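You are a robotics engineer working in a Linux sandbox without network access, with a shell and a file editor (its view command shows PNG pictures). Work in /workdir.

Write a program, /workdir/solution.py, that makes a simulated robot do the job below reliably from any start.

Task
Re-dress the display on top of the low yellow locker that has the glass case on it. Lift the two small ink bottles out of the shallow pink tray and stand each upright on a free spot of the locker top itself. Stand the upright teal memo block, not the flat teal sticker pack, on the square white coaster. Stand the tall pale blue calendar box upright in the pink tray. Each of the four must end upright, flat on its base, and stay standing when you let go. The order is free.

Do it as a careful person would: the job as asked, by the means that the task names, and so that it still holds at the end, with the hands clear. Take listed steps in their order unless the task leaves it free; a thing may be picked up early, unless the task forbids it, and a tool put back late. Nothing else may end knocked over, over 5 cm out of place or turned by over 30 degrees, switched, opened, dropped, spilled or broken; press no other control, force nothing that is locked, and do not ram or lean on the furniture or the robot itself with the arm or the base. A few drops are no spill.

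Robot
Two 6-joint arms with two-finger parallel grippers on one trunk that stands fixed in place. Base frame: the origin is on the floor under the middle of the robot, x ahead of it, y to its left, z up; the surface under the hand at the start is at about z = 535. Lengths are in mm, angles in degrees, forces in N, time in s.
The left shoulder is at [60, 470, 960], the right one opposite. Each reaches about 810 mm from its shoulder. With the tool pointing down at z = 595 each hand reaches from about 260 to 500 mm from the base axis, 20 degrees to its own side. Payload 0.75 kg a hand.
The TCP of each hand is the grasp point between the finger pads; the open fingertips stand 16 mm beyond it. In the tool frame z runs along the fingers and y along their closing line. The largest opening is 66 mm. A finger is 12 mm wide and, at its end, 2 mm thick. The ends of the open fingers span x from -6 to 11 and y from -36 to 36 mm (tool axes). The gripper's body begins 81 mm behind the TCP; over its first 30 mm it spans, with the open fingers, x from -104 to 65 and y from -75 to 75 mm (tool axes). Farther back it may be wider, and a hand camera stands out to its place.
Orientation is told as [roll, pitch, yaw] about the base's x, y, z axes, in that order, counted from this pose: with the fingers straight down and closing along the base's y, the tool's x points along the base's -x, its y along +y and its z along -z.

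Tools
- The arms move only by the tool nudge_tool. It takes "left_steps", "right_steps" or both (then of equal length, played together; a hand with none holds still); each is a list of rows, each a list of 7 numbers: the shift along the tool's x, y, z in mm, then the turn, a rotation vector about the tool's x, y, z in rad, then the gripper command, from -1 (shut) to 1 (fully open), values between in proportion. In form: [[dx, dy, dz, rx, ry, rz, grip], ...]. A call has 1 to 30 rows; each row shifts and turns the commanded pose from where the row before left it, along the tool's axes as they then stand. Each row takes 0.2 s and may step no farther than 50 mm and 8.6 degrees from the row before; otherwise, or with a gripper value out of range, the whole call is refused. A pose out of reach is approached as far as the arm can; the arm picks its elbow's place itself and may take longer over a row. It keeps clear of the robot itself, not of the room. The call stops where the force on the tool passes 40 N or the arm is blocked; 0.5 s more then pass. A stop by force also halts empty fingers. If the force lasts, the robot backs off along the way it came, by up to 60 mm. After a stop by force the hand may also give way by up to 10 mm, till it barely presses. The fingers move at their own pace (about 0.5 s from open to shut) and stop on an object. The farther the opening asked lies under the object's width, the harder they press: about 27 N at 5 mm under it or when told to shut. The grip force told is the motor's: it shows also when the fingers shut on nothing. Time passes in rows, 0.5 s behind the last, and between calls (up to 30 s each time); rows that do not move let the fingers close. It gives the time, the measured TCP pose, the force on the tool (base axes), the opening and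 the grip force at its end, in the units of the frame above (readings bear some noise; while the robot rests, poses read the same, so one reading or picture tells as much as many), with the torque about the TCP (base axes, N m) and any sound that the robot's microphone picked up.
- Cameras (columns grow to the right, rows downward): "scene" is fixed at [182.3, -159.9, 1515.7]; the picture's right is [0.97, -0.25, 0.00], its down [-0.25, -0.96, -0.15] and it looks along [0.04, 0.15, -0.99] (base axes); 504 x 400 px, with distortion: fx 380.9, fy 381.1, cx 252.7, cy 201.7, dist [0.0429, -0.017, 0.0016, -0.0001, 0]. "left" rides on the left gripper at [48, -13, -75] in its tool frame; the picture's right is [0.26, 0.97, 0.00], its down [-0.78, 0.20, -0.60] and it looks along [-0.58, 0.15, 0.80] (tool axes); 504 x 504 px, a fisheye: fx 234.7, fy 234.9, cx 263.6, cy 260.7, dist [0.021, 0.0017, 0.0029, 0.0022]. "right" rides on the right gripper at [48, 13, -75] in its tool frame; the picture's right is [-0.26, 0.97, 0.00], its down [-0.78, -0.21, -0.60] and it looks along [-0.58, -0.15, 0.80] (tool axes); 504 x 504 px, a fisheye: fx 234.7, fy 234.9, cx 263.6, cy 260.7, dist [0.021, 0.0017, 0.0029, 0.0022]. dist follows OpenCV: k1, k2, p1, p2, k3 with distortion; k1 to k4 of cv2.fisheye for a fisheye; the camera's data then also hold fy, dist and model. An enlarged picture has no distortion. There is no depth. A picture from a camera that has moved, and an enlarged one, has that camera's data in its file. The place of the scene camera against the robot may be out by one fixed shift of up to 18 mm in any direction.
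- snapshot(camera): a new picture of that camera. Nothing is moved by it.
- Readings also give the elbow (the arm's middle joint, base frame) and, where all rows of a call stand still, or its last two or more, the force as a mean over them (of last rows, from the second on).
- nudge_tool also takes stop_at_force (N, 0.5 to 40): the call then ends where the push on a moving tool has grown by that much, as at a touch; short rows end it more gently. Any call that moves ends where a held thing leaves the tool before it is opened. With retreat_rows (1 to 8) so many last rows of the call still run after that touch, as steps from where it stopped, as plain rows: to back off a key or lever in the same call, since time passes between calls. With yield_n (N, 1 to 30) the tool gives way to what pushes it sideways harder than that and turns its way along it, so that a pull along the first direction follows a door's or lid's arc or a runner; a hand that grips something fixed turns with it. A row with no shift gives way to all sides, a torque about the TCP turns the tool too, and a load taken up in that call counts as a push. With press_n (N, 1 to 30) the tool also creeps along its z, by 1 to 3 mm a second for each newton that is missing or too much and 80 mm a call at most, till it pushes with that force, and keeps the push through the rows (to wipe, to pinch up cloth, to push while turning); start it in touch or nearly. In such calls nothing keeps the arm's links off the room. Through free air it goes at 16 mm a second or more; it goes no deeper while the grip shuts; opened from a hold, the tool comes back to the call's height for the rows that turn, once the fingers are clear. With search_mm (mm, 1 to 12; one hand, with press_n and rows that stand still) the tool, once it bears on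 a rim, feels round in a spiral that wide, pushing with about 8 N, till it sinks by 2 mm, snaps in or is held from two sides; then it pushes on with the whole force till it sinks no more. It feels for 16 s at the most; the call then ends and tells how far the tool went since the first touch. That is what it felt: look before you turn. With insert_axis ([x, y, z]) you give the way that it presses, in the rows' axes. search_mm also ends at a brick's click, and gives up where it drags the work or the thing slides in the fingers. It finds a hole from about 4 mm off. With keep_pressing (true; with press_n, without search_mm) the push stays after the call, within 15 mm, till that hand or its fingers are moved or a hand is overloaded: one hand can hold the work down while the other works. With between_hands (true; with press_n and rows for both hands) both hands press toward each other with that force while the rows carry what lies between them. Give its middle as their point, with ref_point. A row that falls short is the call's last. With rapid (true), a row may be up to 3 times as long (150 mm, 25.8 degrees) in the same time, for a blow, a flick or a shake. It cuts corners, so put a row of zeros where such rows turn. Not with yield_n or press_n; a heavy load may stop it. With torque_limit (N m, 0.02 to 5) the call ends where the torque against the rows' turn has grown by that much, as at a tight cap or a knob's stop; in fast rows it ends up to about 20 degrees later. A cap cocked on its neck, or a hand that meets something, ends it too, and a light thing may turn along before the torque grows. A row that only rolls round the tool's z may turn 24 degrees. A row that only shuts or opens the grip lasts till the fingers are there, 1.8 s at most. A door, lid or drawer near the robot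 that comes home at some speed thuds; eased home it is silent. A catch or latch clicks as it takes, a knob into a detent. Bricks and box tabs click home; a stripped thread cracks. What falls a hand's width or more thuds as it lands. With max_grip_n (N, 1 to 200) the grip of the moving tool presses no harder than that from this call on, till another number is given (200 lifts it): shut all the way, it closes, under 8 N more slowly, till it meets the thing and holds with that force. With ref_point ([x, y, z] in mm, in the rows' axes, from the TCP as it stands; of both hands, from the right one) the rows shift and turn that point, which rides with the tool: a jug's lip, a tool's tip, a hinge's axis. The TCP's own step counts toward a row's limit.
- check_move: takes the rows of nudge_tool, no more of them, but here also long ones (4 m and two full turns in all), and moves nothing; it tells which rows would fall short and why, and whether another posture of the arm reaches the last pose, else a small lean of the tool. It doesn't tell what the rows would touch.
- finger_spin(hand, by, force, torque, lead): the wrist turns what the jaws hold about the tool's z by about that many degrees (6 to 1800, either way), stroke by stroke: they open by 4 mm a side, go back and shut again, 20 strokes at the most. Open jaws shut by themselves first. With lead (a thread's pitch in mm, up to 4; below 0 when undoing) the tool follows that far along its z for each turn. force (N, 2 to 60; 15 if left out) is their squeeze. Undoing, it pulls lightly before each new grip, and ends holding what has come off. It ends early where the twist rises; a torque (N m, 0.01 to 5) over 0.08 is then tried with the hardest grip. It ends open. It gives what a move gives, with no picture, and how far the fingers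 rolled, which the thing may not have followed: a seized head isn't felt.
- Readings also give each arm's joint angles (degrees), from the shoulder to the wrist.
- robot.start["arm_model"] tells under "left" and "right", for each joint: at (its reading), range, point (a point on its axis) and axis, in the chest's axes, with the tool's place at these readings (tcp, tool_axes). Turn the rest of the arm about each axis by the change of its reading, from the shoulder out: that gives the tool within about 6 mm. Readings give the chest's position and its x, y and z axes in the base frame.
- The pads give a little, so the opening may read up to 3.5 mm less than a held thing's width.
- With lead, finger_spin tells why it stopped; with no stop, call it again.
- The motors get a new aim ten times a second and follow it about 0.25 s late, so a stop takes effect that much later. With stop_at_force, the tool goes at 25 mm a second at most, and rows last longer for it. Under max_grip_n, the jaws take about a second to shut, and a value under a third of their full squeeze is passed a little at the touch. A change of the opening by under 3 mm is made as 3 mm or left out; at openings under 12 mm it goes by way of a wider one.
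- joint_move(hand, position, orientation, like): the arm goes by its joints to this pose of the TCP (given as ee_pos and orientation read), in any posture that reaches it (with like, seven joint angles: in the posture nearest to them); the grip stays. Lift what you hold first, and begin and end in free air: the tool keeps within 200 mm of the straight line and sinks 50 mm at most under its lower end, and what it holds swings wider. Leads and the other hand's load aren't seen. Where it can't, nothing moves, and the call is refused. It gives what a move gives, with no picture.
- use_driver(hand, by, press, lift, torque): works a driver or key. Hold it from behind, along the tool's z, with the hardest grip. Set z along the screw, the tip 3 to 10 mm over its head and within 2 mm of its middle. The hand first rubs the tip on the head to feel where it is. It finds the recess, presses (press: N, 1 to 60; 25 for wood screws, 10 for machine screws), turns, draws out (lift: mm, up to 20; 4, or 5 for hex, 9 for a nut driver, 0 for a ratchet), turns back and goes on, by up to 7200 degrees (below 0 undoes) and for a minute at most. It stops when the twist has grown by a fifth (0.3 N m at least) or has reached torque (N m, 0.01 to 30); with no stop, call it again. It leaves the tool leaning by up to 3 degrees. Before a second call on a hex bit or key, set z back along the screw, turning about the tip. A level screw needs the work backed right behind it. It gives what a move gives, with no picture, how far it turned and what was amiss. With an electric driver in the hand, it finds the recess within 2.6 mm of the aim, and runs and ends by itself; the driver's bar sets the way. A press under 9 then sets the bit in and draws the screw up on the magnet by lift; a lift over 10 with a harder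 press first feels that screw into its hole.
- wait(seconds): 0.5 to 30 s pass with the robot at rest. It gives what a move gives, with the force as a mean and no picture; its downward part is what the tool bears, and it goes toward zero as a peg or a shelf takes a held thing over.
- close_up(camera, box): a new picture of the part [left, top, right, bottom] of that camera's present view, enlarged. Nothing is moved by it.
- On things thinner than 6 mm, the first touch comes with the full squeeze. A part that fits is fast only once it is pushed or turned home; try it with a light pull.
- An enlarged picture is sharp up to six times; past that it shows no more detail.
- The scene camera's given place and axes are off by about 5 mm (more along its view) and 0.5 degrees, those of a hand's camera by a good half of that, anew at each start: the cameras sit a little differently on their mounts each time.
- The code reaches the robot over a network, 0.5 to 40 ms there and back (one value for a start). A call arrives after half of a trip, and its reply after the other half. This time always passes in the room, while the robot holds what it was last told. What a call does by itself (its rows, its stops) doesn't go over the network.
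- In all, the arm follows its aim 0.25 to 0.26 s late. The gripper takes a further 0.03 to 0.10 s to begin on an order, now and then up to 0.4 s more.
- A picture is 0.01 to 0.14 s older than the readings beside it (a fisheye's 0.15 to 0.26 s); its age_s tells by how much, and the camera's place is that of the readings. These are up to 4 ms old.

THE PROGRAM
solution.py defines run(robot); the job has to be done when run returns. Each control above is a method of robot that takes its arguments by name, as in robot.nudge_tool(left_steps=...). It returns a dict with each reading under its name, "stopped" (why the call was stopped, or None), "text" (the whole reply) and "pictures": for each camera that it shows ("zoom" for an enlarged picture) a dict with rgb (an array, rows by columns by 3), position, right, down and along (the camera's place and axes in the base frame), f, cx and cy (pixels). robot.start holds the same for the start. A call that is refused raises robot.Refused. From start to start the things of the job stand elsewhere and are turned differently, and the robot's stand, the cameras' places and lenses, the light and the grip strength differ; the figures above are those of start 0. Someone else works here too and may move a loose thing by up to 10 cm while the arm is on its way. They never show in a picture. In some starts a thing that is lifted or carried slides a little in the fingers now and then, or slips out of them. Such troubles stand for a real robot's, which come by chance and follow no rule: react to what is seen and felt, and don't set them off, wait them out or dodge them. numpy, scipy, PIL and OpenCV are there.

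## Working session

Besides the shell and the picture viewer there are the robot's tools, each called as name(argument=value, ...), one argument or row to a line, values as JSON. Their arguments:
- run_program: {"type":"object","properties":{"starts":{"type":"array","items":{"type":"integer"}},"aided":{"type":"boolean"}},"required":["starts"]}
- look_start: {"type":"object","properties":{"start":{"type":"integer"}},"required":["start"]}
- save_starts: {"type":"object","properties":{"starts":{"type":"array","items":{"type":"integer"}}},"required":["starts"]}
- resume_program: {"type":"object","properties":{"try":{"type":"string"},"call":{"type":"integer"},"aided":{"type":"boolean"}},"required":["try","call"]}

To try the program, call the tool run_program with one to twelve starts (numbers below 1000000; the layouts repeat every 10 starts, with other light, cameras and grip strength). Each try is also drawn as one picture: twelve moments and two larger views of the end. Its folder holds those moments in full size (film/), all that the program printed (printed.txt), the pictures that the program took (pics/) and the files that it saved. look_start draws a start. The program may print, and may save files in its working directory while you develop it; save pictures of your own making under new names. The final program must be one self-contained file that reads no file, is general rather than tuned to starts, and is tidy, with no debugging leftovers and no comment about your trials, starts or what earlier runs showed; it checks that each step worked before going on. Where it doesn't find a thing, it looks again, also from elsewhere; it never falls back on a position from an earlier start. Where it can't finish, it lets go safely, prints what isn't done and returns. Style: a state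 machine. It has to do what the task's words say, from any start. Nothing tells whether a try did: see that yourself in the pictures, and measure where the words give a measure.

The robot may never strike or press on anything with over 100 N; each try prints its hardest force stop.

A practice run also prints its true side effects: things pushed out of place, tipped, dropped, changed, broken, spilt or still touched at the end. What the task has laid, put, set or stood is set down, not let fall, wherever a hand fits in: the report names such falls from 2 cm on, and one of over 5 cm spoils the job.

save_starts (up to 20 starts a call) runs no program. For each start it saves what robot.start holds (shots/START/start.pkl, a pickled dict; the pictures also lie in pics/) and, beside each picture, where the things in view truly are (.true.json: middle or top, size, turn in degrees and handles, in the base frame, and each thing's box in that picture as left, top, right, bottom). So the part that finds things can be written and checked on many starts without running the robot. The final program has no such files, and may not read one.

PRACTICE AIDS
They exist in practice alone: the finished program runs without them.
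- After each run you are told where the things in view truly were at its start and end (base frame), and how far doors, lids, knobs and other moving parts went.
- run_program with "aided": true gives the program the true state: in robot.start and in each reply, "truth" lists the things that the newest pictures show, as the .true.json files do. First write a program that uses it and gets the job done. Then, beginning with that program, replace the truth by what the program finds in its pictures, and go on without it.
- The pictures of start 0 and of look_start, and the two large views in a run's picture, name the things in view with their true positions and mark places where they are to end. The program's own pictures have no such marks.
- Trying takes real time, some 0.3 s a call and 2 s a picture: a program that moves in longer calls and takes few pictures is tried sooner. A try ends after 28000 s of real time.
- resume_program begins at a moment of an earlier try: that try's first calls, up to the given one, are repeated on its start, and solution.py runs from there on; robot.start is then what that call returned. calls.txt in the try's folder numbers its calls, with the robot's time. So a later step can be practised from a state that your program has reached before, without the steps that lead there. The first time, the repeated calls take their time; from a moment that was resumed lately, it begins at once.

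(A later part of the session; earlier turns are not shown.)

View /workdir/view/o.png

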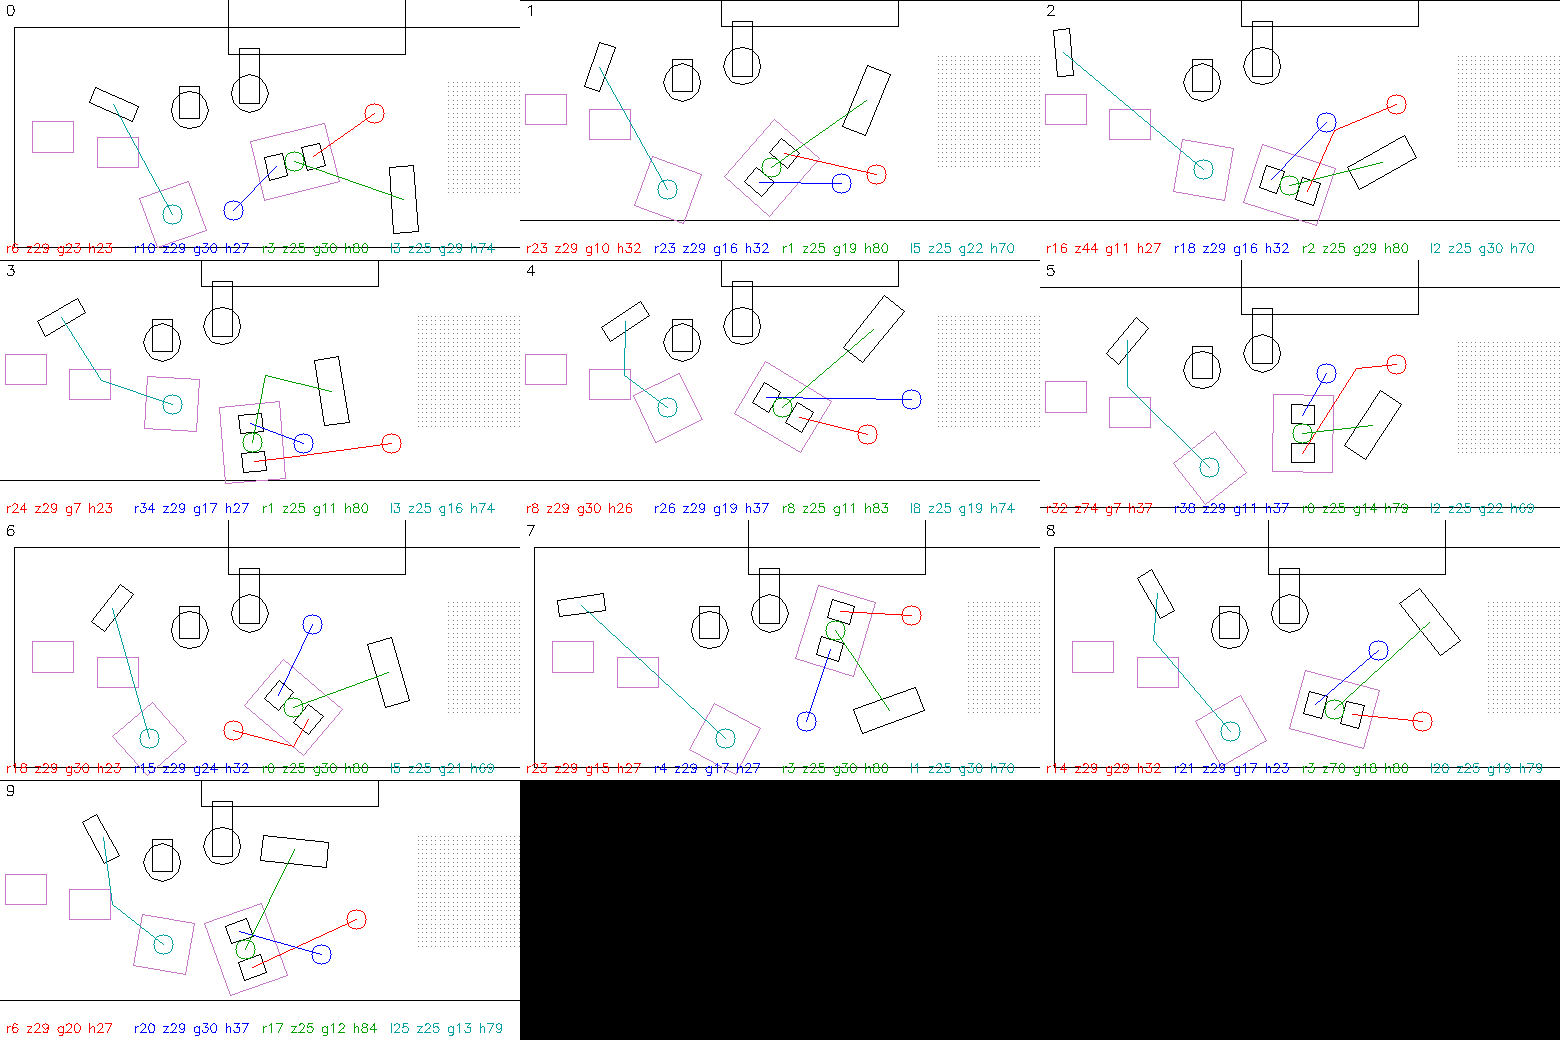

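```bash
cd /workdir && wc -l src/*.py && cat src/g_job.py
```

```text
  175 src/a_geometry.py
  116 src/b_things.py
  175 src/c_view.py
  165 src/d_arm.py
  355 src/e_world.py
  227 src/f_plan.py
  335 src/g_job.py
 1548 total


# ------------------------------------------------------------- state machine

ATTEMPTS = 7  # for each thing
TROUBLES = 25  # in all
LEG = 50.0  # how far a thing is carried between two looks
TRAY_INSIDE = (66.0, 51.0)  # half length and half width


class Job:
    """Each state does one step, checks it, and returns the next state."""

    def __init__(self, robot):
        self.world = World(robot)
        self.planner = Planner(self.world)
        self.things = self.world.things
        self.attempts = dict.fromkeys(BASES, 0)
        self.troubles = self.rounds = 0
        self.setbacks = 0  # troubles since the present thing was taken
        self.arm = self.thing = self.base = None
        self.grasp = None  # the tool's pose in the thing's frame
        self.goal = None  # the thing's pose in its base's frame
        self.first_hold = self.planned_hold = None  # how it sat in the fingers: when taken, when lifted

    def run(self):
        state = self.survey
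        while state:
            try:
                state = state()
            except (Trouble, self.world.robot.Refused) as trouble:
                print(f"{state.__name__}: {trouble}")
                self.troubles += 1
                state = self.recover if self.troubles < TROUBLES + 5 else None
        for name in self.undone():
            print(f"Not done: the {name} does not stand on the {BASES[name]}.")

    # --- checks

    def stands(self, thing):
        """Whether the thing is upright where it is to end."""
        base = self.things[BASES[thing.name]]
        if not (thing.known and base.known) or thing.pose[2, 2] < np.cos(3.2 * DEG) or self.world.holder(thing):
            return False
        foot = placed(thing.pose, block(*thing.size[:2], 0))
        if base.furniture:
            others = [other for other in self.world.known if other is not thing and not other.furniture]
            return self.world.inland(foot).min() > 5 and all(
                other.solids[0].distance(other.pose, foot + (0, 0, 2)).min() > 0 for other in others)
        limits = TRAY_INSIDE if base.name == "tray" else (49.0, 49.0)
        return (np.abs(placed(inverse(base.pose), foot)[:, :2]) < np.add(limits, 1)).all()

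    def undone(self):
        return [name for name in BASES if not self.stands(self.things[name])]

    def missing(self):
        needed = [*BASES, *BASES.values(), "tall glass", "low glass"]
        return [thing for thing in self.things.values() if thing.name in needed and not thing.known]

    def confirm(self, thing):
        if not thing.in_sight:
            raise Trouble(f"the {thing.name} is not seen where it should be")
        if self.world.holder(thing) and offset(self.planned_hold, thing.hold) > 13:
            raise Trouble(f"the {thing.name} slid in the fingers")

    def in_the_way(self, base):
        """Whether a thing that belongs elsewhere is on this base."""
        others = [self.things[name] for name in BASES if BASES[name] != base.name]
        return not base.furniture and any(
            gaps(other.solids[0], other.pose[None], base.solids[0], base.pose)[0] < 0
            if other.known else base.name == "tray" and "bottle" in other.name for other in others)

    # --- moves

    def travel(self, arm, goal):
        """Go by a clear way; with a load, in short legs and with a look at it between them."""
        self.world.refresh()
        corners = self.planner.route(arm, goal)[1]
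        if not corners:
            raise Trouble(f"there is no clear way for the {arm.name} hand")
        if not arm.load:
            return arm.move(*corners)
        stops = []
        for a, b in zip([arm.pose] + corners, corners):
            legs = int(offset(a, b) / LEG) + 1
            stops += list(between(a, b, arm.spin(a, b), np.arange(1, legs + 1) / legs))
        for stop in stops[:-1]:
            if offset(arm.pose, stop) > 12:
                arm.move(stop, speed=14)
                self.world.look(arm)
                self.confirm(arm.load)
        arm.move(goal, speed=14)

    def park(self, arm):
        goal = frame((300, 450 * arm.side, 850)) @ TOOL_DOWN
        if offset(arm.pose, goal) < 40:
            return
        if self.things["locker"].known:
            self.travel(arm, goal)
        else:
            arm.move(raised(arm.pose, max(0, goal[2, 3] - arm.pose[2, 3])), goal)

    def use(self, arm):
        for other in self.world.arms:
            if other is not arm:
                self.park(other)
        self.arm = arm

    def view_from_above(self, spot, turn):
        """Look down at this spot with the nearer hand, from above everything on the locker."""
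        arm = min(self.world.arms, key=lambda arm: np.linalg.norm(arm.shoulder - spot))
        self.use(arm)
        self.travel(arm, flat(np.clip(spot[0], 290, 380), spot[1], 790, turn * DEG) @ TOOL_DOWN)
        self.world.look(arm, self.things.values())

    def settle(self, target, watched, tolerance=2.0):
        """Go to target(), which follows what the pictures show, till the hand is there."""
        for _ in range(4):
            self.arm.reach(target())
            self.world.look(self.arm, doubted=watched)
            self.confirm(watched)
            error = offset(self.arm.pose, target())
            if error < tolerance or error > 25:
                break
        return error < 2 * tolerance

    def above(self, height):
        """The tool's pose that holds the thing this high over its goal."""
        return raised(self.base.pose @ self.goal, height) @ inverse(self.thing.hold)

    def hover(self, height):
        if not self.settle(lambda: self.above(height), self.thing):
            raise Trouble(f"the {self.thing.name} could not be lined up over the {self.base.name}")

    def face_base(self, over):
        """Go to this pose, or beside it where the held thing does not hide its base, and look."""
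        arm = self.arm
        ahead, aside = unit(over[:3, 0] * (1, 1, 0)), unit(over[:3, 1] * (1, 1, 0)) * arm.side
        shifts = [25 * aside, -45 * ahead, 60 * aside, -60 * aside, 0 * aside]
        poses = frame(shifts[-1:] if self.base.furniture else shifts) @ over
        costs = self.planner.risk(arm, poses) + 3 * np.arange(len(poses))
        for pose in poses[cheapest(costs, 4)]:
            self.travel(arm, pose)
            self.world.look(arm, doubted=None if self.base.furniture else self.base)
            self.confirm(self.thing)
            if self.base.furniture or self.base.in_sight:
                return
        raise Trouble(f"the place on the {self.base.name} cannot be seen")

    # --- states

    def survey(self):
        """Clear the view and find everything, from more places as long as something is missing."""
        for arm in self.world.arms:
            self.park(arm)
        self.world.look(self.world.scene, self.things.values())
        for turn, y in ((0, -100), (0, 150), (40, -300), (-40, 300), (70, -50), (-70, 50)):
            missing = self.missing()
            if not missing or (abs(turn) > 40 and not {t.name for t in missing} & {*BASES, *BASES.values()}):
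                break
            guess = missing[0].pose
            if guess is None and "bottle" in missing[0].name:
                guess = self.things["tray"].pose
            self.view_from_above(vec(340, y, TOP) if guess is None or abs(turn) == 40 else guess[:3, 3], turn)
        return self.choose

    def choose(self):
        """Take on the first thing that can be done now, by way of a free spot if need be."""
        self.planner.hurried = False
        for name in self.undone() if self.troubles < TROUBLES else ():
            thing, home = self.things[name], self.things[BASES[name]]
            if self.attempts[name] >= ATTEMPTS or not (thing.known and home.known) or self.in_the_way(home):
                continue
            for base in dict.fromkeys((home, self.things["locker"])):
                cost, arm, grasp = self.planner.pick(thing, base)
                if cost < BARRED:
                    self.attempts[name] += 1
                    self.thing, self.base, self.grasp = thing, base, inverse(thing.pose) @ grasp
                    self.use(arm)
                    return self.approach
            print(f"No safe grasp for the {name} as it stands.")
        return self.finish

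    def approach(self):
        """Go in by steps, looking each time; plan anew if the thing is no longer where it was."""
        arm, thing = self.arm, self.thing
        planned = thing.pose
        self.planner.tried.append(planned @ self.grasp)
        self.travel(arm, backed(planned @ self.grasp, HOVER + 40))
        self.world.look(arm, doubted=thing)
        self.confirm(thing)
        for distance in (48, 0):
            grasp = (thing.pose @ self.grasp)[None]
            if offset(planned, thing.pose) > 20 or self.planner.access(arm, thing, grasp)[0] >= BARRED:
                return self.choose
            if not self.settle(lambda: backed(thing.pose @ self.grasp, distance), thing, 2.5):
                raise Trouble(f"the fingers could not be set round the {thing.name}")
        return self.take

    def take(self):
        """Close the fingers and feel that they hold the thing."""
        arm, thing = self.arm, self.thing
        thing.handled = True
        arm.set_grip(0)
        if not thing.fits(arm.opening):
            raise Trouble(f"the fingers closed to {arm.opening} mm, not on the {thing.name}")
        self.world.attach(arm, thing)
        self.first_hold, self.setbacks = thing.hold, 0
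        return self.lift

    def lift(self):
        """Raise the thing to carrying height and see that it came along."""
        arm, thing = self.arm, self.thing
        self.world.refresh()
        self.planned_hold = thing.hold
        arm.reach(raised(arm.pose, max(0, TOP + LIFT - thing.bottom)))
        self.world.look(arm)
        self.confirm(thing)
        self.planned_hold = thing.hold
        return self.carry

    def carry(self):
        """Bring the thing over its place, and again if that is found to have changed."""
        arm, thing, base = self.arm, self.thing, self.base
        for _ in range(4):
            goal = self.planner.delivery(arm, base)
            if goal is None:
                raise Trouble(f"the {thing.name} cannot be brought to the {base.name} in this grasp")
            self.goal = inverse(base.pose) @ goal
            foreseen = self.planner.access(arm, thing, self.above(0)[None])[0]
            self.face_base(self.above(LIFT + TOP - goal[2, 3]))
            if self.in_the_way(base):
                raise Trouble(f"the {base.name} is not free")
            if (offset(goal, base.pose @ self.goal) < 15
                    and self.planner.access(arm, thing, self.above(0)[None])[0] < foreseen + 5
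                    and (not base.furniture or self.planner.room(thing, goal[None, :3, 3])[0] > 8)):
                return self.line_up
        raise Trouble(f"the place for the {thing.name} keeps changing")

    def line_up(self):
        """Bring the thing right over its place, still clear of any rim."""
        self.arm.move(self.above(LIFT + TOP - (self.base.pose @ self.goal)[2, 3]), speed=12)
        self.hover(18)
        return self.set_down

    def set_down(self):
        """Lower the thing in small steps till the arm no longer follows."""
        arm, thing = self.arm, self.thing
        self.hover(6)
        for _ in range(6):
            before = arm.pose[2, 3]
            height = before - self.above(0)[2, 3]
            arm.move(self.above(height - 4), speed=3)
            if before - arm.pose[2, 3] < 2.7 and height < 5:
                return self.release
        raise Trouble(f"the {thing.name} did not come to rest on the {self.base.name}")

    def put_down(self):
        """Lower the thing where it is till it rests."""
        arm = self.arm
        for _ in range(60):
            before = arm.pose[2, 3]
            arm.move(raised(arm.pose, -5), speed=4)
            if before - arm.pose[2, 3] < 2:
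                break
        return self.release

    def release(self):
        """Open, draw back, and see that the thing stands."""
        arm, thing = self.arm, self.thing
        arm.set_grip(OPEN)
        self.world.detach(arm)
        arm.move(backed(arm.pose, HOVER + 15), speed=14)
        self.world.look(arm, doubted=thing)
        self.confirm(thing)
        return self.choose

    def recover(self):
        """Feel whether the thing is still in hand."""
        if self.arm is None:
            return self.survey
        if self.arm.load:
            self.arm.set_grip(0)
            if self.thing.fits(self.arm.opening) and self.setbacks < 6:
                return self.try_again
        return self.back_off

    def try_again(self):
        """Go on with the thing in hand; set it aside if it has slid far or the trouble comes back."""
        thing, locker = self.thing, self.things["locker"]
        self.world.refresh()
        self.setbacks += 1
        if self.setbacks > 4:
            return self.put_down
        here = flat(*thing.pose[:2, 3], TOP, heading(thing.pose))
        if (thing.in_sight and thing.pose[2, 2] > 0.8 and offset(self.first_hold, thing.hold) > 20
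                and self.planner.room(thing, here[None, :3, 3])[0] > 0):
            end = (here @ inverse(thing.hold))[None]
            if self.arm.strain(end)[0] + self.planner.access(self.arm, thing, end)[0] < BARRED:
                self.base, self.goal, self.planned_hold = locker, inverse(locker.pose) @ here, thing.hold
                return self.set_down
        if self.setbacks > 2:
            self.base, self.planner.hurried = locker, True
        return self.lift

    def back_off(self):
        """Get clear with the hand open, and give up what is no longer seen where it was."""
        arm = self.arm
        arm.set_grip(OPEN)
        self.world.detach(arm)
        if arm.pose[2, 3] < 740:
            arm.move(backed(arm.pose, 80), speed=14)
        self.world.look(arm, doubted=self.thing)
        for sought in (self.thing, self.base):
            if sought and not sought.furniture and not sought.in_sight:
                sought.known = False
        return self.survey

    def finish(self):
        """With the hands clear, see once more that everything stands; go on if it does not."""
        for arm in self.world.arms:
            self.park(arm)
        self.world.look(self.world.scene, self.things.values())
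        self.rounds += 1
        for name in {*BASES, *BASES.values()} - {"locker"}:
            self.things[name].known &= self.things[name].evidence > -0.15
        if not self.undone() or self.rounds > 3 or self.troubles >= TROUBLES:
            return None
        for name in self.undone():
            self.things[name].known = False
        return self.survey


def run(robot):
    Job(robot).run()
```

```bash
cd /workdir && cat src/f_plan.py
```

```text
# ------------------------------------------------------------------ planning

BASES = {"white-capped bottle": "locker", "black-capped bottle": "locker",
         "calendar box": "tray", "memo block": "coaster"}
HOVER = 85.0  # how far behind the grasp the hand stops to look
LIFT = 29.0  # how high things are carried: well clear of the tray's rim
OVERHUNG = 80.0  # from this far behind the middle of the top, the shelf is too near


def backed(pose, distance):
    """The tool's pose drawn back along its fingers."""
    return pose @ frame((0, 0, -distance))


def gaps(solid, poses, other, pose):
    """The distance of a solid at many poses from another one, where it is under 30 mm."""
    gap = other.distance(pose, placed(poses, solid.centre[None])[:, 0]) - solid.radius
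    near = gap < 30
    if near.any():
        gap[near] = np.minimum(other.distance(pose, placed(poses[near], solid.skin)).min(-1),
                               solid.distance(poses[near], placed(pose, other.skin)).min(-1))
    return gap


def cheapest(costs, count):
    order = np.argsort(costs)[:count]
    return order[costs[order] < BARRED]


def unlike(poses, apart):
    """The numbers of the poses that are this far apart from all that were taken before them."""
    taken, left = [], np.arange(len(poses))
    while len(left):
        taken.append(left[0])
        left = left[offset(poses[left[0]], poses[left]) > apart]
    return taken


class Planner:
    """Chooses grasps, places and ways by their cost in reach and clearance."""

    def __init__(self, world):
        self.world = world
        self.tried = []  # tool poses of earlier grasps, not to be repeated if there are others
        self.hurried = False  # the held thing is to be put down as near by as can be

    def crowding(self, parts, poses, ignore=None):
        """A cost for bringing these parts near anything but the ignored thing."""
        parts = [(solid, poses @ local) for solid, local in parts]
        cost = np.max([self.world.chart.crowding(placed(at, solid.skin)) for solid, at in parts], 0)
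        for thing in self.world.known:
            for other in thing.hard if thing is not ignore else ():
                gap = np.min([gaps(solid, at, other, thing.pose) for solid, at in parts], 0)
                tall = placed(thing.pose, other.corners)[:, 2].max() > TOP + 20
                cost += closeness(gap, 25 if tall else 6)
        return cost

    def access(self, arm, thing, poses):
        """A cost for going in to these poses and out again with the hand open."""
        return np.max([self.crowding(arm.parts(OPEN), at, thing)
                       for at in (poses, backed(poses, 45), backed(poses, HOVER))], 0)

    def grasps(self, arm, thing):
        """Tool poses that hold the thing by two flat sides, with a cost for being awkward."""
        body = thing.solids[0]
        corners = placed(thing.pose, body.corners)
        bottom, top = corners[:, 2].min(), corners[:, 2].max()
        height = top - (30 if top - bottom > 60 else 15)
        poses, costs = [np.zeros((0, 4, 4))], [[]]
        for axis, width in zip(thing.pose[:3, :3].T, np.ptp(body.corners, axis=0)):
            if width > OPEN - 15 or abs(axis[2]) > 0.5:
                continue
            length = np.ptp(corners @ np.cross(axis, (0, 0, 1)))
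            flip, lean, skew, along, higher = grid([0, 180], np.arange(-48, 49, 6), np.arange(-12, 13, 4),
                                                   [-0.3, -0.15, 0, 0.15, 0.3], [0, 4, 9, 14])
            level = flat(*thing.middle[:2], height, np.arctan2(axis[1], axis[0]) + (flip - 90) * DEG)
            poses.append(level @ frame(vec(along * length, 0, higher), vec(0, lean * DEG, 0))
                         @ frame(turn=vec(skew * DEG, 0, 0)) @ TOOL_DOWN)
            costs.append((lean / 20) ** 2 + (skew / 2.2) ** 2 + (12 * along) ** 2 + (higher / 5) ** 2)
        poses, costs = np.concatenate(poses), np.concatenate(costs)
        for pose in self.tried:
            costs = costs + 10 * ramp(offset(pose, poses), 25, 0)
        return poses, costs + 0.002 * offset(arm.pose, poses)

    def room(self, thing, spots, height=0):
        """How much free space the thing would have all round it at this height over these spots."""
        world = self.world
        room = [world.chart.read(world.chart.to_clutter if height else world.chart.to_doubt, spots),
                world.inland(spots) - 15]
        room += [other.solids[0].distance(other.pose, spots + (0, 0, 2)) for other in world.known
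                 if other is not thing and not other.furniture and other.top > TOP + height]
        return np.min(room, 0) - np.hypot(*thing.size[:2]) / 2

    def spots(self, arm, thing):
        """Free spots on the locker top, with a cost for being far, tight or in the way of later work."""
        world = self.world
        spots = world.chart.cells[::4, ::4].reshape(-1, 3)
        spots = spots[placed(inverse(world.things["locker"].pose), spots)[:, 0] < OVERHUNG]
        room = self.room(thing, spots)
        cost = 8 * ramp(room, 40, 10) ** 2 + BARRED * (room < 10)
        reach = np.linalg.norm((spots - arm.shoulder)[:, :2], axis=1)
        cost += 3 * ramp(reach, 450, 560) + BARRED * (reach > 590)
        home = world.things[BASES[thing.name]]
        aim = thing if self.hurried or home.furniture or not home.known else home
        cost += np.linalg.norm(spots - aim.pose[:3, 3], axis=1) / (25 if self.hurried else 100)
        lanes = np.linspace(vec(*thing.pose[:2, 3], TOP), spots, 9)[1:]
        cost += 10 * ramp(self.room(thing, lanes, LIFT).min(0), 10, -40)
        for name in ("calendar box", "memo block"):
            other, base = world.things[name], world.things[BASES[name]]
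            if other is not thing and other.known and base.known:
                spin = (heading(base.pose) - heading(other.pose) + np.pi / 2) % np.pi - np.pi / 2
                end = flat(*base.pose[:3, 3], heading(other.pose) + spin)
                sweep = between(other.pose, end, spin, np.linspace(0, 1, 12))
                cost += 16 * ramp(other.solids[0].distance(sweep, spots + (0, 0, 30)).min(0), 55, 25)
        best = cheapest(cost, 200)
        spots, cost = spots[best], cost[best]
        for other in world.known:
            if thing.small and other.small and other is not thing and other.bottom > TOP + 2 and len(best):
                lanes = np.linspace(other.pose[:3, 3], spots, 9)  # that bottle will need a spot and a way, too
                near = np.linalg.norm(lanes[:, None] - spots[:, None], axis=-1).min(0)
                cost = cost + (cost - cost[0] + 14 * ramp(near, 90, 55)).min(1)
        return spots, cost

    def goals(self, arm, thing, base):
        """Upright poses for the thing on this base, with their costs."""
        if base.furniture:
            spots, costs = self.spots(arm, thing)
            index, yaw = grid(np.arange(len(spots)), heading(thing.pose) + np.arange(0, 360, 30) * DEG)
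            return frame(spots[index], vec(0, 0, yaw)), costs[index]
        yaw = np.arange(0, 360, 180 if base.name == "tray" else 45) * DEG
        return base.pose @ flat(0, 0, 4, yaw), 0.5 * np.abs(np.sin(2 * yaw))

    def pairs(self, arm, thing, base, grasps, costs, slack=0):
        """The cheapest pairs of one of these grasps and a goal, the best first: costs, grasps, goals."""
        goals, goal_costs = self.goals(arm, thing, base)
        i, j = grid(np.arange(len(grasps)), np.arange(len(goals)))
        totals = np.full(len(i), BARRED)
        if len(i):
            ends = goals[j] @ inverse(thing.pose) @ grasps[i]
            twist = np.abs(arm.joints(ends)[:, 5] - arm.joints(grasps)[i, 5])
            costs = costs[i] + goal_costs[j] + arm.strain(ends) + (0.6 if thing.small else 2) * twist
            order = cheapest(costs, 3000)
            for batch in (order[k:k + 150] for k in range(0, len(order), 150)):
                if costs[batch[0]] < totals.min() + slack:
                    totals[batch] = costs[batch] + self.access(arm, thing, ends[batch])
        best = cheapest(totals, 400)
        return totals[best], grasps[i[best]], goals[j[best]]

    def pick(self, thing, base):
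        """The best arm and grasp for taking the thing to this base."""
        plans = []
        for arm in self.world.arms:
            grasps, costs = self.grasps(arm, thing)
            if not len(grasps):
                continue
            costs = costs + np.maximum(arm.strain(grasps), arm.strain(backed(grasps, HOVER)))
            if not thing.upright:
                costs += BARRED * (np.abs(thing.pose[:3, 2] @ grasps[:, :3, 2].T + 0.7) > 0.25)
            best = cheapest(costs, 1200)
            if not len(best):
                continue
            grasps, costs = grasps[best], costs[best] + self.access(arm, thing, grasps[best])
            costs += closeness(np.min([gaps(solid, grasps, own, thing.pose)
                                       for solid in arm.body for own in thing.hard], 0), 15)
            best = cheapest(costs, 500)
            if base.furniture:  # there are many spots, so a few unlike grasps will do
                best = best[unlike(grasps[best], 12)[:24]]
            costs, grasps, _ = self.pairs(arm, thing, base, grasps[best], costs[best])
            plans += zip(costs[:1], [arm], grasps)
        return min(plans, key=lambda plan: plan[0], default=(BARRED, None, None))

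    def delivery(self, arm, base):
        """The goal on this base for the held thing that is cheapest with the way there counted in."""
        thing, best, least = arm.load, None, BARRED
        costs, _, goals = self.pairs(arm, thing, base, arm.pose[None], np.zeros(1), slack=10)
        for k in unlike(goals, 45)[:8]:
            over = raised(goals[k], TOP + LIFT - goals[k, 2, 3]) @ inverse(thing.hold)
            cost = costs[k] + self.route(arm, over, least - costs[k] - 2)[0]
            if cost < least:
                best, least = goals[k], cost
        return best

    def refuge(self, arm):
        """A pose close by in which the held thing can be set down upright, if there is one."""
        thing = arm.load
        x, y = grid(*[np.arange(-48, 49, 8)] * 2)
        spots = thing.pose[:3, 3] + vec(x, y, 0)
        poses = flat(spots[:, 0], spots[:, 1], self.world.floor(spots), heading(thing.pose))
        ends = poses @ inverse(thing.hold)
        costs = np.hypot(x, y) / 4 + self.risk(arm, raised(ends, 5)) + self.access(arm, thing, ends)
        return poses[np.argmin(costs)] if costs.min() < 60 else None

    def risk(self, arm, poses):
        """A cost for passing through these poses with the hand as it is, and with what it holds."""
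        load = [(solid, arm.load.hold) for solid in arm.load.hard] if arm.load else []
        cost = arm.strain(poses) + self.crowding(arm.parts() + load, poses, arm.load)
        if arm.load:
            cost += closeness(self.world.inland((poses @ arm.load.hold)[:, :3, 3]) - 12, 35)
        return cost

    def route(self, arm, goal, budget=BARRED):
        """Cost and corners of a clear way to the goal: straight if it can be, else round or over things."""
        start = arm.pose
        ends = self.risk(arm, np.array([start, goal]))
        across = np.cross(unit((goal - start)[:3, 3]), (0, 0, 1))
        options = sorted(
            (lift / (3.5 if arm.load else 25) + abs(aside) / 40 + 0.3 * (along != 0.5) + (share != along),
             lift, aside, along, share)
            for lift in (0, 15, 45, 95, 150, 215) for aside in (0, -45, 45, -90, 90, -140, 140)
            for along in (0.5, 0.25, 0.75) for share in (along, 0.0, 1.0))
        best, least = None, min(budget, BARRED / 2) + (ends[0] >= BARRED) * ends[0]
        for cost, lift, aside, along, share in options:
            if cost + ends.max() >= least:
                break
            height = max(start[2, 3], goal[2, 3]) + lift
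            first, last = (raised(pose, height - pose[2, 3]) for pose in (start, goal))
            via = between(first, last, arm.spin(first, last), np.array([share]))[0]
            via[:3, 3] = (first + along * (last - first))[:3, 3] + aside * across
            corners = [start, first] + ([via] if aside or share != along else []) + [last, goal]
            corners = [b for a, b in zip(corners, corners[1:]) if offset(a, b) > 0.01] or [goal]
            way = np.concatenate([arm.line(a, b, 30) for a, b in zip([start] + corners, corners)])
            cost += self.risk(arm, way).max()
            if cost < least:
                best, least = corners, cost
        return (least - (ends[0] >= BARRED) * ends[0], best) if best and ends[1] < BARRED else (BARRED, None)
```

```bash
cd /workdir && cat src/a_geometry.py src/b_things.py src/c_view.py
```

```text
"""Re-dress the display on the yellow locker.

The arms read their own pose only roughly, so every picture is matched against
the outlines of the known things: one filter keeps the poses of the things and
the errors of the cameras. A state machine then moves one thing at a time and
looks again after every step. Lengths are in mm, angles in rad.
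"""
import itertools

import cv2
import numpy as np
from scipy.spatial import ConvexHull
from scipy.spatial.transform import Rotation

TOP = 535.0  # height of the locker top
DEG = np.pi / 180
TOOL_DOWN = np.diag([-1.0, 1.0, -1.0, 1.0])
HANDS = ("left", "right")
BARRED = 1000.0  # the cost of what cannot be done


# ------------------------------------------------------------------ geometry

def frame(shift=(0, 0, 0), turn=(0, 0, 0)):
    """Poses (..., 4, 4) from shifts and rotation vectors."""
    shift, turn = np.broadcast_arrays(np.asarray(shift, float), np.asarray(turn, float))
    pose = np.zeros(shift.shape[:-1] + (4, 4))
    rotation = Rotation.from_rotvec(turn.reshape(-1, 3).copy()).as_matrix()
    pose[..., :3, :3] = rotation.reshape(shift.shape + (3,))
    pose[..., :3, 3] = shift
    pose[..., 3, 3] = 1
    return pose


def vec(x, y, z):
    return np.stack(np.broadcast_arrays(x, y, z), -1).astype(float)


def flat(x, y, z, yaw):
    """Level poses."""
    return frame(vec(x, y, z), vec(0, 0, yaw))


def heading(pose):
    return np.arctan2(pose[1, 0], pose[0, 0])


def grid(*axes):
    """All combinations of the given values, one flat array for each."""
    return [a.ravel() for a in np.meshgrid(*axes, indexing="ij")]


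def unit(v):
    return v / (np.linalg.norm(v, axis=-1, keepdims=True) + 1e-12)


def ramp(x, zero, one):
    return np.clip((x - zero) / (one - zero), 0, 1)


def closeness(gap, wanted):
    """A cost that grows as a gap shrinks below the wanted one, and bars a touch."""
    return 8 * ramp(gap, wanted, 0) ** 2 + 40 * ramp(gap, wanted / 2, 0) ** 2 + BARRED * (gap < 2) * (1.1 - gap / 20)


def turned(pose, vectors):
    return vectors @ np.swapaxes(pose[..., :3, :3], -1, -2)


def placed(pose, points):
    return turned(pose, points) + pose[..., None, :3, 3]


def inverse(pose):
    back = np.zeros_like(pose)
    back[..., :3, :3] = np.swapaxes(pose[..., :3, :3], -1, -2)
    back[..., :3, 3] = -(back[..., :3, :3] @ pose[..., :3, 3:])[..., 0]
    back[..., 3, 3] = 1
    return back


def nudged(pose, step):
    """The pose shifted by step[:3] and turned about its own origin by step[3:] (base axes)."""
    step = np.asarray(step, float)
    new = frame(turn=step[..., 3:]) @ pose
    new[..., :3, 3] = pose[..., :3, 3] + step[..., :3]
    return new


def difference(start, end):
    """The step that nudged() needs to get from start to end."""
    rotation = end[..., :3, :3] @ np.swapaxes(start[..., :3, :3], -1, -2)
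    turn = Rotation.from_matrix(rotation.reshape(-1, 3, 3)).as_rotvec().reshape(rotation.shape[:-1])
    return np.concatenate([end[..., :3, 3] - start[..., :3, 3], turn], -1)


def leverage(pose, points, directions):
    """How far each part of such a step moves these points along these directions."""
    return np.c_[directions, np.cross(points - pose[:3, 3], directions)]


def offset(start, end):
    """How far apart two poses are; a degree counts about as much as a millimetre."""
    return np.linalg.norm(difference(start, end) * (1, 1, 1, 50, 50, 50), axis=-1)


def between(start, end, spin, shares):
    """Poses along the straight line from start to end that turn by spin about the vertical."""
    rest = difference(start, nudged(end, (0, 0, 0, 0, 0, -spin)))
    return nudged(nudged(start, shares[:, None] * rest), shares[:, None] * (0, 0, 0, 0, 0, spin))


def raised(pose, height):
    return frame(vec(0, 0, height)) @ pose


def block(x, y, z):
    """Corners of a box; each argument is a (low, high) pair or a centred size."""
    spans = [(-s / 2, s / 2) if np.isscalar(s) else s for s in (x, y, z)]
    return np.array(list(itertools.product(*spans)), float)


def drum(radius, low, high):
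    angle, z = grid(np.arange(12) * 30 * DEG, [low, high])
    return vec(radius * np.cos(angle), radius * np.sin(angle), z)


class Solid:
    """A convex piece. One with a colour shows in pictures; one without is clear glass or robot."""

    def __init__(self, corners, colour=None, pitch=11.0, keep=None, roughness=0.4):
        hull = ConvexHull(corners)
        self.corners, self.colour, self.roughness = corners, colour, roughness
        self.centre = corners.mean(0)
        self.radius = np.linalg.norm(corners - self.centre, axis=1).max()
        self.planes = np.unique(hull.equations.round(5) + 0.0, axis=0)
        points, tangents, faces = [], [], []
        for i, others in enumerate(hull.neighbors):
            for j in others[others > i]:
                normals = hull.equations[[i, j], :3]
                a, b = corners[np.intersect1d(hull.simplices[i], hull.simplices[j])]
                if normals[0] @ normals[1] > 0.9999 or (keep and not keep(a, b)):
                    continue
                count = max(1, round(np.linalg.norm(b - a) / pitch))
                points += [a + (b - a) * (k + 0.5) / count for k in range(count)]
                tangents += [unit(b - a)] * count
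                faces += [normals] * count
        self.points, self.tangents, self.faces = map(np.array, (points, tangents, faces))
        self.skin = np.vstack([corners, self.points])

    def outline(self, pose, eye):
        """Edge points, their outward directions as seen from eye, and which lie on the silhouette."""
        points = placed(pose, self.points)
        sight = points - eye
        first, second = (turned(pose, self.faces[:, k]) for k in (0, 1))
        rim = ((first * sight).sum(-1) < 0) != ((second * sight).sum(-1) < 0)
        outward = unit(np.cross(turned(pose, self.tangents), sight))
        outward *= np.sign((outward * (first + second)).sum(-1, keepdims=True))
        return points, outward, rim

    def distance(self, pose, points):
        """Distance of points from the piece, negative inside (a lower bound off its edges)."""
        local = placed(inverse(pose), points)
        return (local @ self.planes[:, :3].T + self.planes[:, 3]).max(-1)

    def hides(self, pose, eye, points, grow=0.0):
        """Which points cannot be seen from eye for this piece."""
        back = inverse(pose)
        start, end = (placed(back, p) @ self.planes[:, :3].T + self.planes[:, 3] - grow
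                      for p in (eye[None], points))
        share = start / (start - end + 1e-12)
        enter = np.where(start > 0, np.where(end < 0, share, 2), 0).max(-1)
        leave = np.where((start <= 0) & (end > 0), share, 1).min(-1)
        return enter < leave


# -------------------------------------------------------------------- things

class Thing:
    """A known shape (origin in the middle of its base) and where it is believed to be."""

    def __init__(self, name, solids, size=None, period=180, hard=None):
        self.name, self.solids, self.size = name, solids, size
        self.hard = hard or solids  # what can be bumped into
        self.period = period * DEG  # it looks the same after this turn
        self.furniture = name == "locker"
        self.shown = [s for s in solids if s.colour]
        self.skin = np.vstack([s.skin for s in solids])
        self.pose = None
        self.known = False  # found, and not missed since
        self.handled = False  # it may have been knocked over
        self.dropped = False  # it fell, and has not been set down since
        self.hold = None  # its pose in the tool frame while it is held
        self.sure_hold = None  # the last such pose that was beyond doubt
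        self.visible = 0.0  # share of its outline that the last picture could show
        self.sighting = 0.0  # share of that which the picture confirmed
        self.small = self.shown[-1].radius < 30

    @property
    def middle(self):
        return placed(self.pose, self.solids[0].centre[None])[0]

    @property
    def bottom(self):
        return placed(self.pose, self.skin)[:, 2].min()

    @property
    def top(self):
        return placed(self.pose, self.skin)[:, 2].max()

    @property
    def upright(self):
        return self.pose[2, 2] > np.cos(10 * DEG)

    @property
    def in_sight(self):
        """Whether the last picture showed it where it is believed to be."""
        return self.visible >= 0.15 and self.sighting >= 0.5

    @property
    def beyond_doubt(self):
        return self.visible >= 0.25 and self.sighting >= 0.8

    @property
    def evidence(self):
        """How strongly the last picture spoke for its pose (or against it, below zero)."""
        return self.visible * (self.sighting - 0.5)

    def fits(self, opening):
        """Whether fingers this far apart can be holding it."""
        return min(abs(opening + 1.5 - width) for width in self.size) < 4

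    def rests(self):
        """The ways in which it can lie on a level surface, the upright one first."""
        if self.size is None:
            return [np.eye(4)]
        ways = [frame(turn=turn) @ frame(-vec(0, 0, self.size[2] / 2))
                for turn in ((90 * DEG, 0, 0), (0, 90 * DEG, 0))]
        return [np.eye(4)] + [raised(way, -placed(way, self.skin)[:, 2].min()) for way in ways]


def carton(name, size, colour, movable=False, period=180):
    solid = Solid(block(size[0], size[1], (0, size[2])), colour)
    return Thing(name, [solid], size if movable else None, period)


def tray(length, width, height, wall):
    rims = [block(length, sorted((side * width / 2, side * (width / 2 - wall))), (0, height)) for side in (-1, 1)]
    rims += [block(sorted((side * length / 2, side * (length / 2 - wall))), width, (0, height)) for side in (-1, 1)]
    hard = [Solid(corners) for corners in (block(length, width, (0, wall)), *rims)]
    return Thing("tray", [Solid(block(length, width, (0, height)), "pink")], hard=hard)


def bottle(name, cap_colour):
    """Of a bottle, only the ink's surface and the cap look the same from every side."""
    solids = [Solid(block(42, 34, (0, 38))),
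              Solid(block(35.5, 27.5, (29, 32)), "not ground", 5, roughness=0.8),
              Solid(drum(13, 42, 56), cap_colour, 7)]
    return Thing(name, solids, (42, 34, 56), hard=solids[::2])


def bookmark_glass(name, height, lean, middle, colour):
    strips = placed(frame(middle, (0, lean * DEG, 0)), block(7, 36, 200))
    return Thing(name, [Solid(drum(34, 0, height)), Solid(strips, colour, 14, roughness=2)], period=1)


LOCKER_DEPTH = 400.0


def make_things():
    def long_top_edge(a, b):
        return a[2] == b[2] == 0 and a[0] == b[0]

    locker = Solid(block(LOCKER_DEPTH, 1100, (-400, 0)), "yellow", 20, long_top_edge)
    wall = Solid(block((LOCKER_DEPTH / 2 + 22, 400), 1800, (0, 900)), pitch=2000)
    shelf = Solid(block((151, 312), 322, (110, 750)), "shelf blue", 25, lambda a, b: min(a[2], b[2]) < 750, 3)
    margin = Solid(block((151, 312), 440, (110, 750)), pitch=25)
    return [
        Thing("locker", [locker, shelf, margin, wall]),
        tray(139.4, 109.4, 13.4, 4),
        carton("coaster", (95, 95, 4), "white", period=90),
        carton("memo block", (85, 30, 100), "teal", True),
        carton("calendar box", (120, 45, 110), "pale blue", True),
        bottle("white-capped bottle", "white"),
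        bottle("black-capped bottle", "dark"),
        carton("teal sticker pack", (55, 75, 8), "mint"),
        carton("pink sticker pack", (55, 75, 8), "salmon"),
        bookmark_glass("tall glass", 130, 15, (13, 0, 105), "cream"),
        bookmark_glass("low glass", 75, 28, (31, 0, 98), "pale blue"),
    ]


# ------------------------------------------------------------------ pictures

def lens_pose(picture):
    axes = np.array([picture[k] for k in ("right", "down", "along")], float).T
    return frame(picture["position"], Rotation.from_matrix(axes).as_rotvec())


def patches(pixels, gap):
    """The groups of these pixels that lie within gap of each other, the largest first."""
    groups = cv2.connectedComponents(cv2.dilate(pixels.astype(np.uint8), np.ones((gap, gap))))[1] * pixels
    sizes = np.bincount(groups.ravel())[1:]
    return [groups == 1 + k for k in np.argsort(-sizes) if sizes[k] > 20]


def hull(pixels):
    filled = np.zeros(pixels.shape, np.uint8)
    return cv2.fillConvexPoly(filled, cv2.convexHull(cv2.findNonZero(pixels.astype(np.uint8))), 1) > 0


def largest_patch(pixels):
    groups = patches(cv2.medianBlur(pixels.astype(np.uint8), 3) > 0, 13)
    return (hull(groups[0]) if groups else np.zeros(pixels.shape)).astype(np.float32)


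class View:
    """One picture with its lens. Colours are told relative to the locker's yellow."""

    def __init__(self, picture):
        self.lens = picture
        self.f = picture["f"]
        self.pose = lens_pose(picture)
        self.screens = []  # (solid, pose, grow) of the robot's parts
        self.rgb = picture["rgb"].astype(np.float32)
        self.colours = self.classify()
        self.inside = np.zeros(self.rgb.shape[:2], np.float32)
        self.inside[3:-3, 3:-3] = 1
        if picture.get("model") == "fisheye":
            row, column = np.indices(self.inside.shape)
            self.inside *= np.hypot(column - picture["cx"], row - picture["cy"]) < 1.11 * self.f

    def classify(self):
        """For each colour, how well each pixel fits it (0 to 1)."""
        log = np.log(cv2.GaussianBlur(self.rgb, (0, 0), 0.7) + 6)
        light, red, blue = log[..., 1], log[..., 0] - log[..., 1], log[..., 2] - log[..., 1]
        top = (blue < -0.35) & (np.abs(red - 0.07) < 0.2) & (light > np.log(50))
        if top.sum() > 500:
            top &= light >= np.percentile(light[top], 40)
            typical = [np.median(c[top]) for c in (light, red, blue)]
        else:
            typical = np.log(150), 0.1, -0.56
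        light, red, blue = (c - np.float32(t) for c, t in zip((light, red, blue), typical))
        blue = blue * np.float32(-0.56 / typical[2])

        def band(x, a, b, c, d):
            return np.minimum(ramp(x, a, b), ramp(x, d, c))

        lit = ramp(light, -1.6, -1.3)
        pale = ramp(blue, 0.22, 0.36) * ramp(light, -1.0, -0.7)
        yellow = ramp(blue, 0.28, 0.16) * band(red, -0.28, -0.18, 0.1, 0.18) * lit
        pink = ramp(red, 0.07, 0.16) * ramp(blue, 0.16, 0.3) * ramp(light + red, -1.4, -1.1)
        ground = np.maximum(yellow, pink)
        return {
            "yellow": yellow,
            "pink": pink,
            "teal": ramp(red, -0.25, -0.36) * band(blue, 0.08, 0.2, 0.62, 0.75) * lit,
            "white": pale * band(red, -0.26, -0.19, 0.0, 0.07),
            "cream": pale * band(red, -0.16, -0.11, 0.07, 0.14),
            "pale blue": pale * band(red, -0.42, -0.32, -0.07, 0.0) * ramp(blue, 0.3, 0.48),
            "mint": pale * band(red, -0.4, -0.33, -0.17, -0.1) * ramp(blue, 0.66, 0.58),
            "salmon": pale * band(red, 0.0, 0.06, 0.18, 0.25),
            "dark": ramp(light + red, 0.0, -0.3) * (1 - ground),
            "not ground": 1 - ground,
            "shelf blue": largest_patch((blue - red > 1.02) & (blue > 0.68) & (lit > 0.5)),
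            "ground": ground,
        }

    @property
    def eye(self):
        return self.pose[:3, 3]

    def project(self, points):
        lens = self.lens
        x, y, z = np.moveaxis(((points - self.eye) @ self.pose[:3, :3]).astype(np.float32), -1, 0)
        k = [float(v) for v in lens.get("dist", [0] * 5)]
        if lens.get("model") == "fisheye":
            radius = np.hypot(x, y) + 1e-6
            angle = np.arctan2(radius, z)
            r2 = angle * angle
            scale = angle * (1 + r2 * (k[0] + r2 * (k[1] + r2 * (k[2] + r2 * k[3])))) / radius
            x, y = x * scale, y * scale
        else:
            x, y = (np.clip(c / np.maximum(z, 1), -2, 2) for c in (x, y))
            r2 = x * x + y * y
            scale = 1 + r2 * (k[0] + r2 * (k[1] + r2 * k[4]))
            x, y = (x * scale + 2 * k[2] * x * y + k[3] * (r2 + 2 * x * x),
                    y * scale + 2 * k[3] * x * y + k[2] * (r2 + 2 * y * y))
        return x * self.f + lens["cx"], y * lens.get("fy", self.f) + lens["cy"]

    def sample(self, image, points):
        """The image's values where these points appear."""
        shape = points.shape[:-1]
        count = int(np.prod(shape))
        maps = [np.resize(c.astype(np.float32), (count // 1024 + 1, 1024))
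                for c in self.project(points)]
        values = cv2.remap(image, *maps, cv2.INTER_LINEAR)
        return values.reshape((-1,) + image.shape[2:])[:count].reshape(shape + image.shape[2:])

    def sees(self, points, screens=()):
        """Which points are in the picture and neither behind the robot nor behind the screens."""
        seen = self.sample(self.inside, points) > 0.99
        for solid, pose, grow in [*self.screens, *screens]:
            seen[seen] = ~solid.hides(pose, self.eye, points[seen], grow)
        return seen

    def mask(self, solids):
        """The pixels that these (solid, pose) pairs cover."""
        covered = np.zeros(self.inside.shape, np.float32)
        for solid, pose in solids:
            points = placed(pose, solid.skin)
            points = points[unit(points - self.eye) @ self.pose[:3, 2] > 0.2]
            if len(points):
                hull = cv2.convexHull(np.stack(self.project(points), -1).round().astype(np.int32))
                cv2.fillConvexPoly(covered, hull, 1)
        return covered

    def pixel(self, points):
        """The size of a pixel at these points."""
        return np.linalg.norm(points - self.eye, axis=-1, keepdims=True) / self.f

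    def edges(self, colour, points, outward, reach):
        """How many pixels outward of each point this colour ends, and where an end was found."""
        step = outward * self.pixel(points)
        offsets = np.arange(-reach - 3, reach + 3.1, 0.5)
        lines = points[:, None] + step[:, None] * offsets[:, None]
        fit = self.sample(self.colours[colour], lines)
        mean = (fit[:, :-4] + fit[:, 1:-3] + fit[:, 2:-2] + fit[:, 3:-1] + fit[:, 4:]) / 5
        drop = mean[:, :-8] - mean[:, 8:] + 0.2 * (fit[:, 5:-7] - fit[:, 7:-5])
        best = np.argmax(drop * (1 - 0.4 * np.abs(offsets[6:-6]) / reach), 1)
        found = drop[np.arange(len(points)), best] > 0.45
        where = offsets[6:-6][best]
        for _ in range(2):  # the share of the inner colour, blind to shade on the background
            across = where[:, None] + np.arange(-3, 3.1, 0.5)
            rgb = self.sample(self.rgb, points[:, None] + step[:, None] * across[..., None])
            outer = rgb[:, -2:].mean(1)
            contrast = rgb[:, :3].mean(1) - outer
            probe = contrast - 0.8 * unit(outer) * (contrast * unit(outer)).sum(1, keepdims=True)
            share = ((rgb[:, 2:-2] - outer[:, None]) * probe[:, None]).sum(2)
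            share /= (contrast * probe).sum(1, keepdims=True) + 1e-6
            where = where - 2.25 + 0.5 * np.clip(share, 0, 1).sum(1)
        found &= np.linalg.norm(contrast, axis=1) > 12
        found &= self.sample(self.inside, points + step * (where[:, None] + 2)) > 0.99
        return where, found

    def likeness(self, thing, poses, free):
        """For many poses: how well the thing's colours fill its outline and end there, in the free pixels."""
        product = 1
        for solid in thing.shown:
            points, outward, rim = solid.outline(poses, self.eye)
            sight = unit(points - self.eye)
            for other in thing.shown:
                if other is not solid:
                    rim &= ~other.hides(poses, self.eye, points)
            weight = rim * np.linalg.norm(np.cross(turned(poses, solid.tangents), sight), axis=-1)
            margin = outward * np.maximum(max(2.5, solid.radius / 45), 1.5 * self.pixel(points))
            colour = self.colours[solid.colour]
            around = (1 - 0.8 * colour) * (1 if thing.furniture else 0.6 + 0.4 * self.colours["ground"])
            inner, outer = (self.sample(np.dstack([self.rgb, image]), side[rim])
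                            for image, side in ((colour, points - margin), (around, points + margin)))
            contrast = ramp(np.abs(inner - outer)[:, :3].max(1), 8, 30)
            fit = np.zeros(rim.shape)
            fit[rim] = inner[:, 3] * np.maximum(outer[:, 3], 0.5 * contrast)
            fit[rim] += (0.25 - fit[rim]) * (1 - self.sample(free, points[rim]))
            product = product * ((weight * fit).sum(-1) + 0.3) / (weight.sum(-1) + 1)
        return product ** (1 / len(thing.shown))
```

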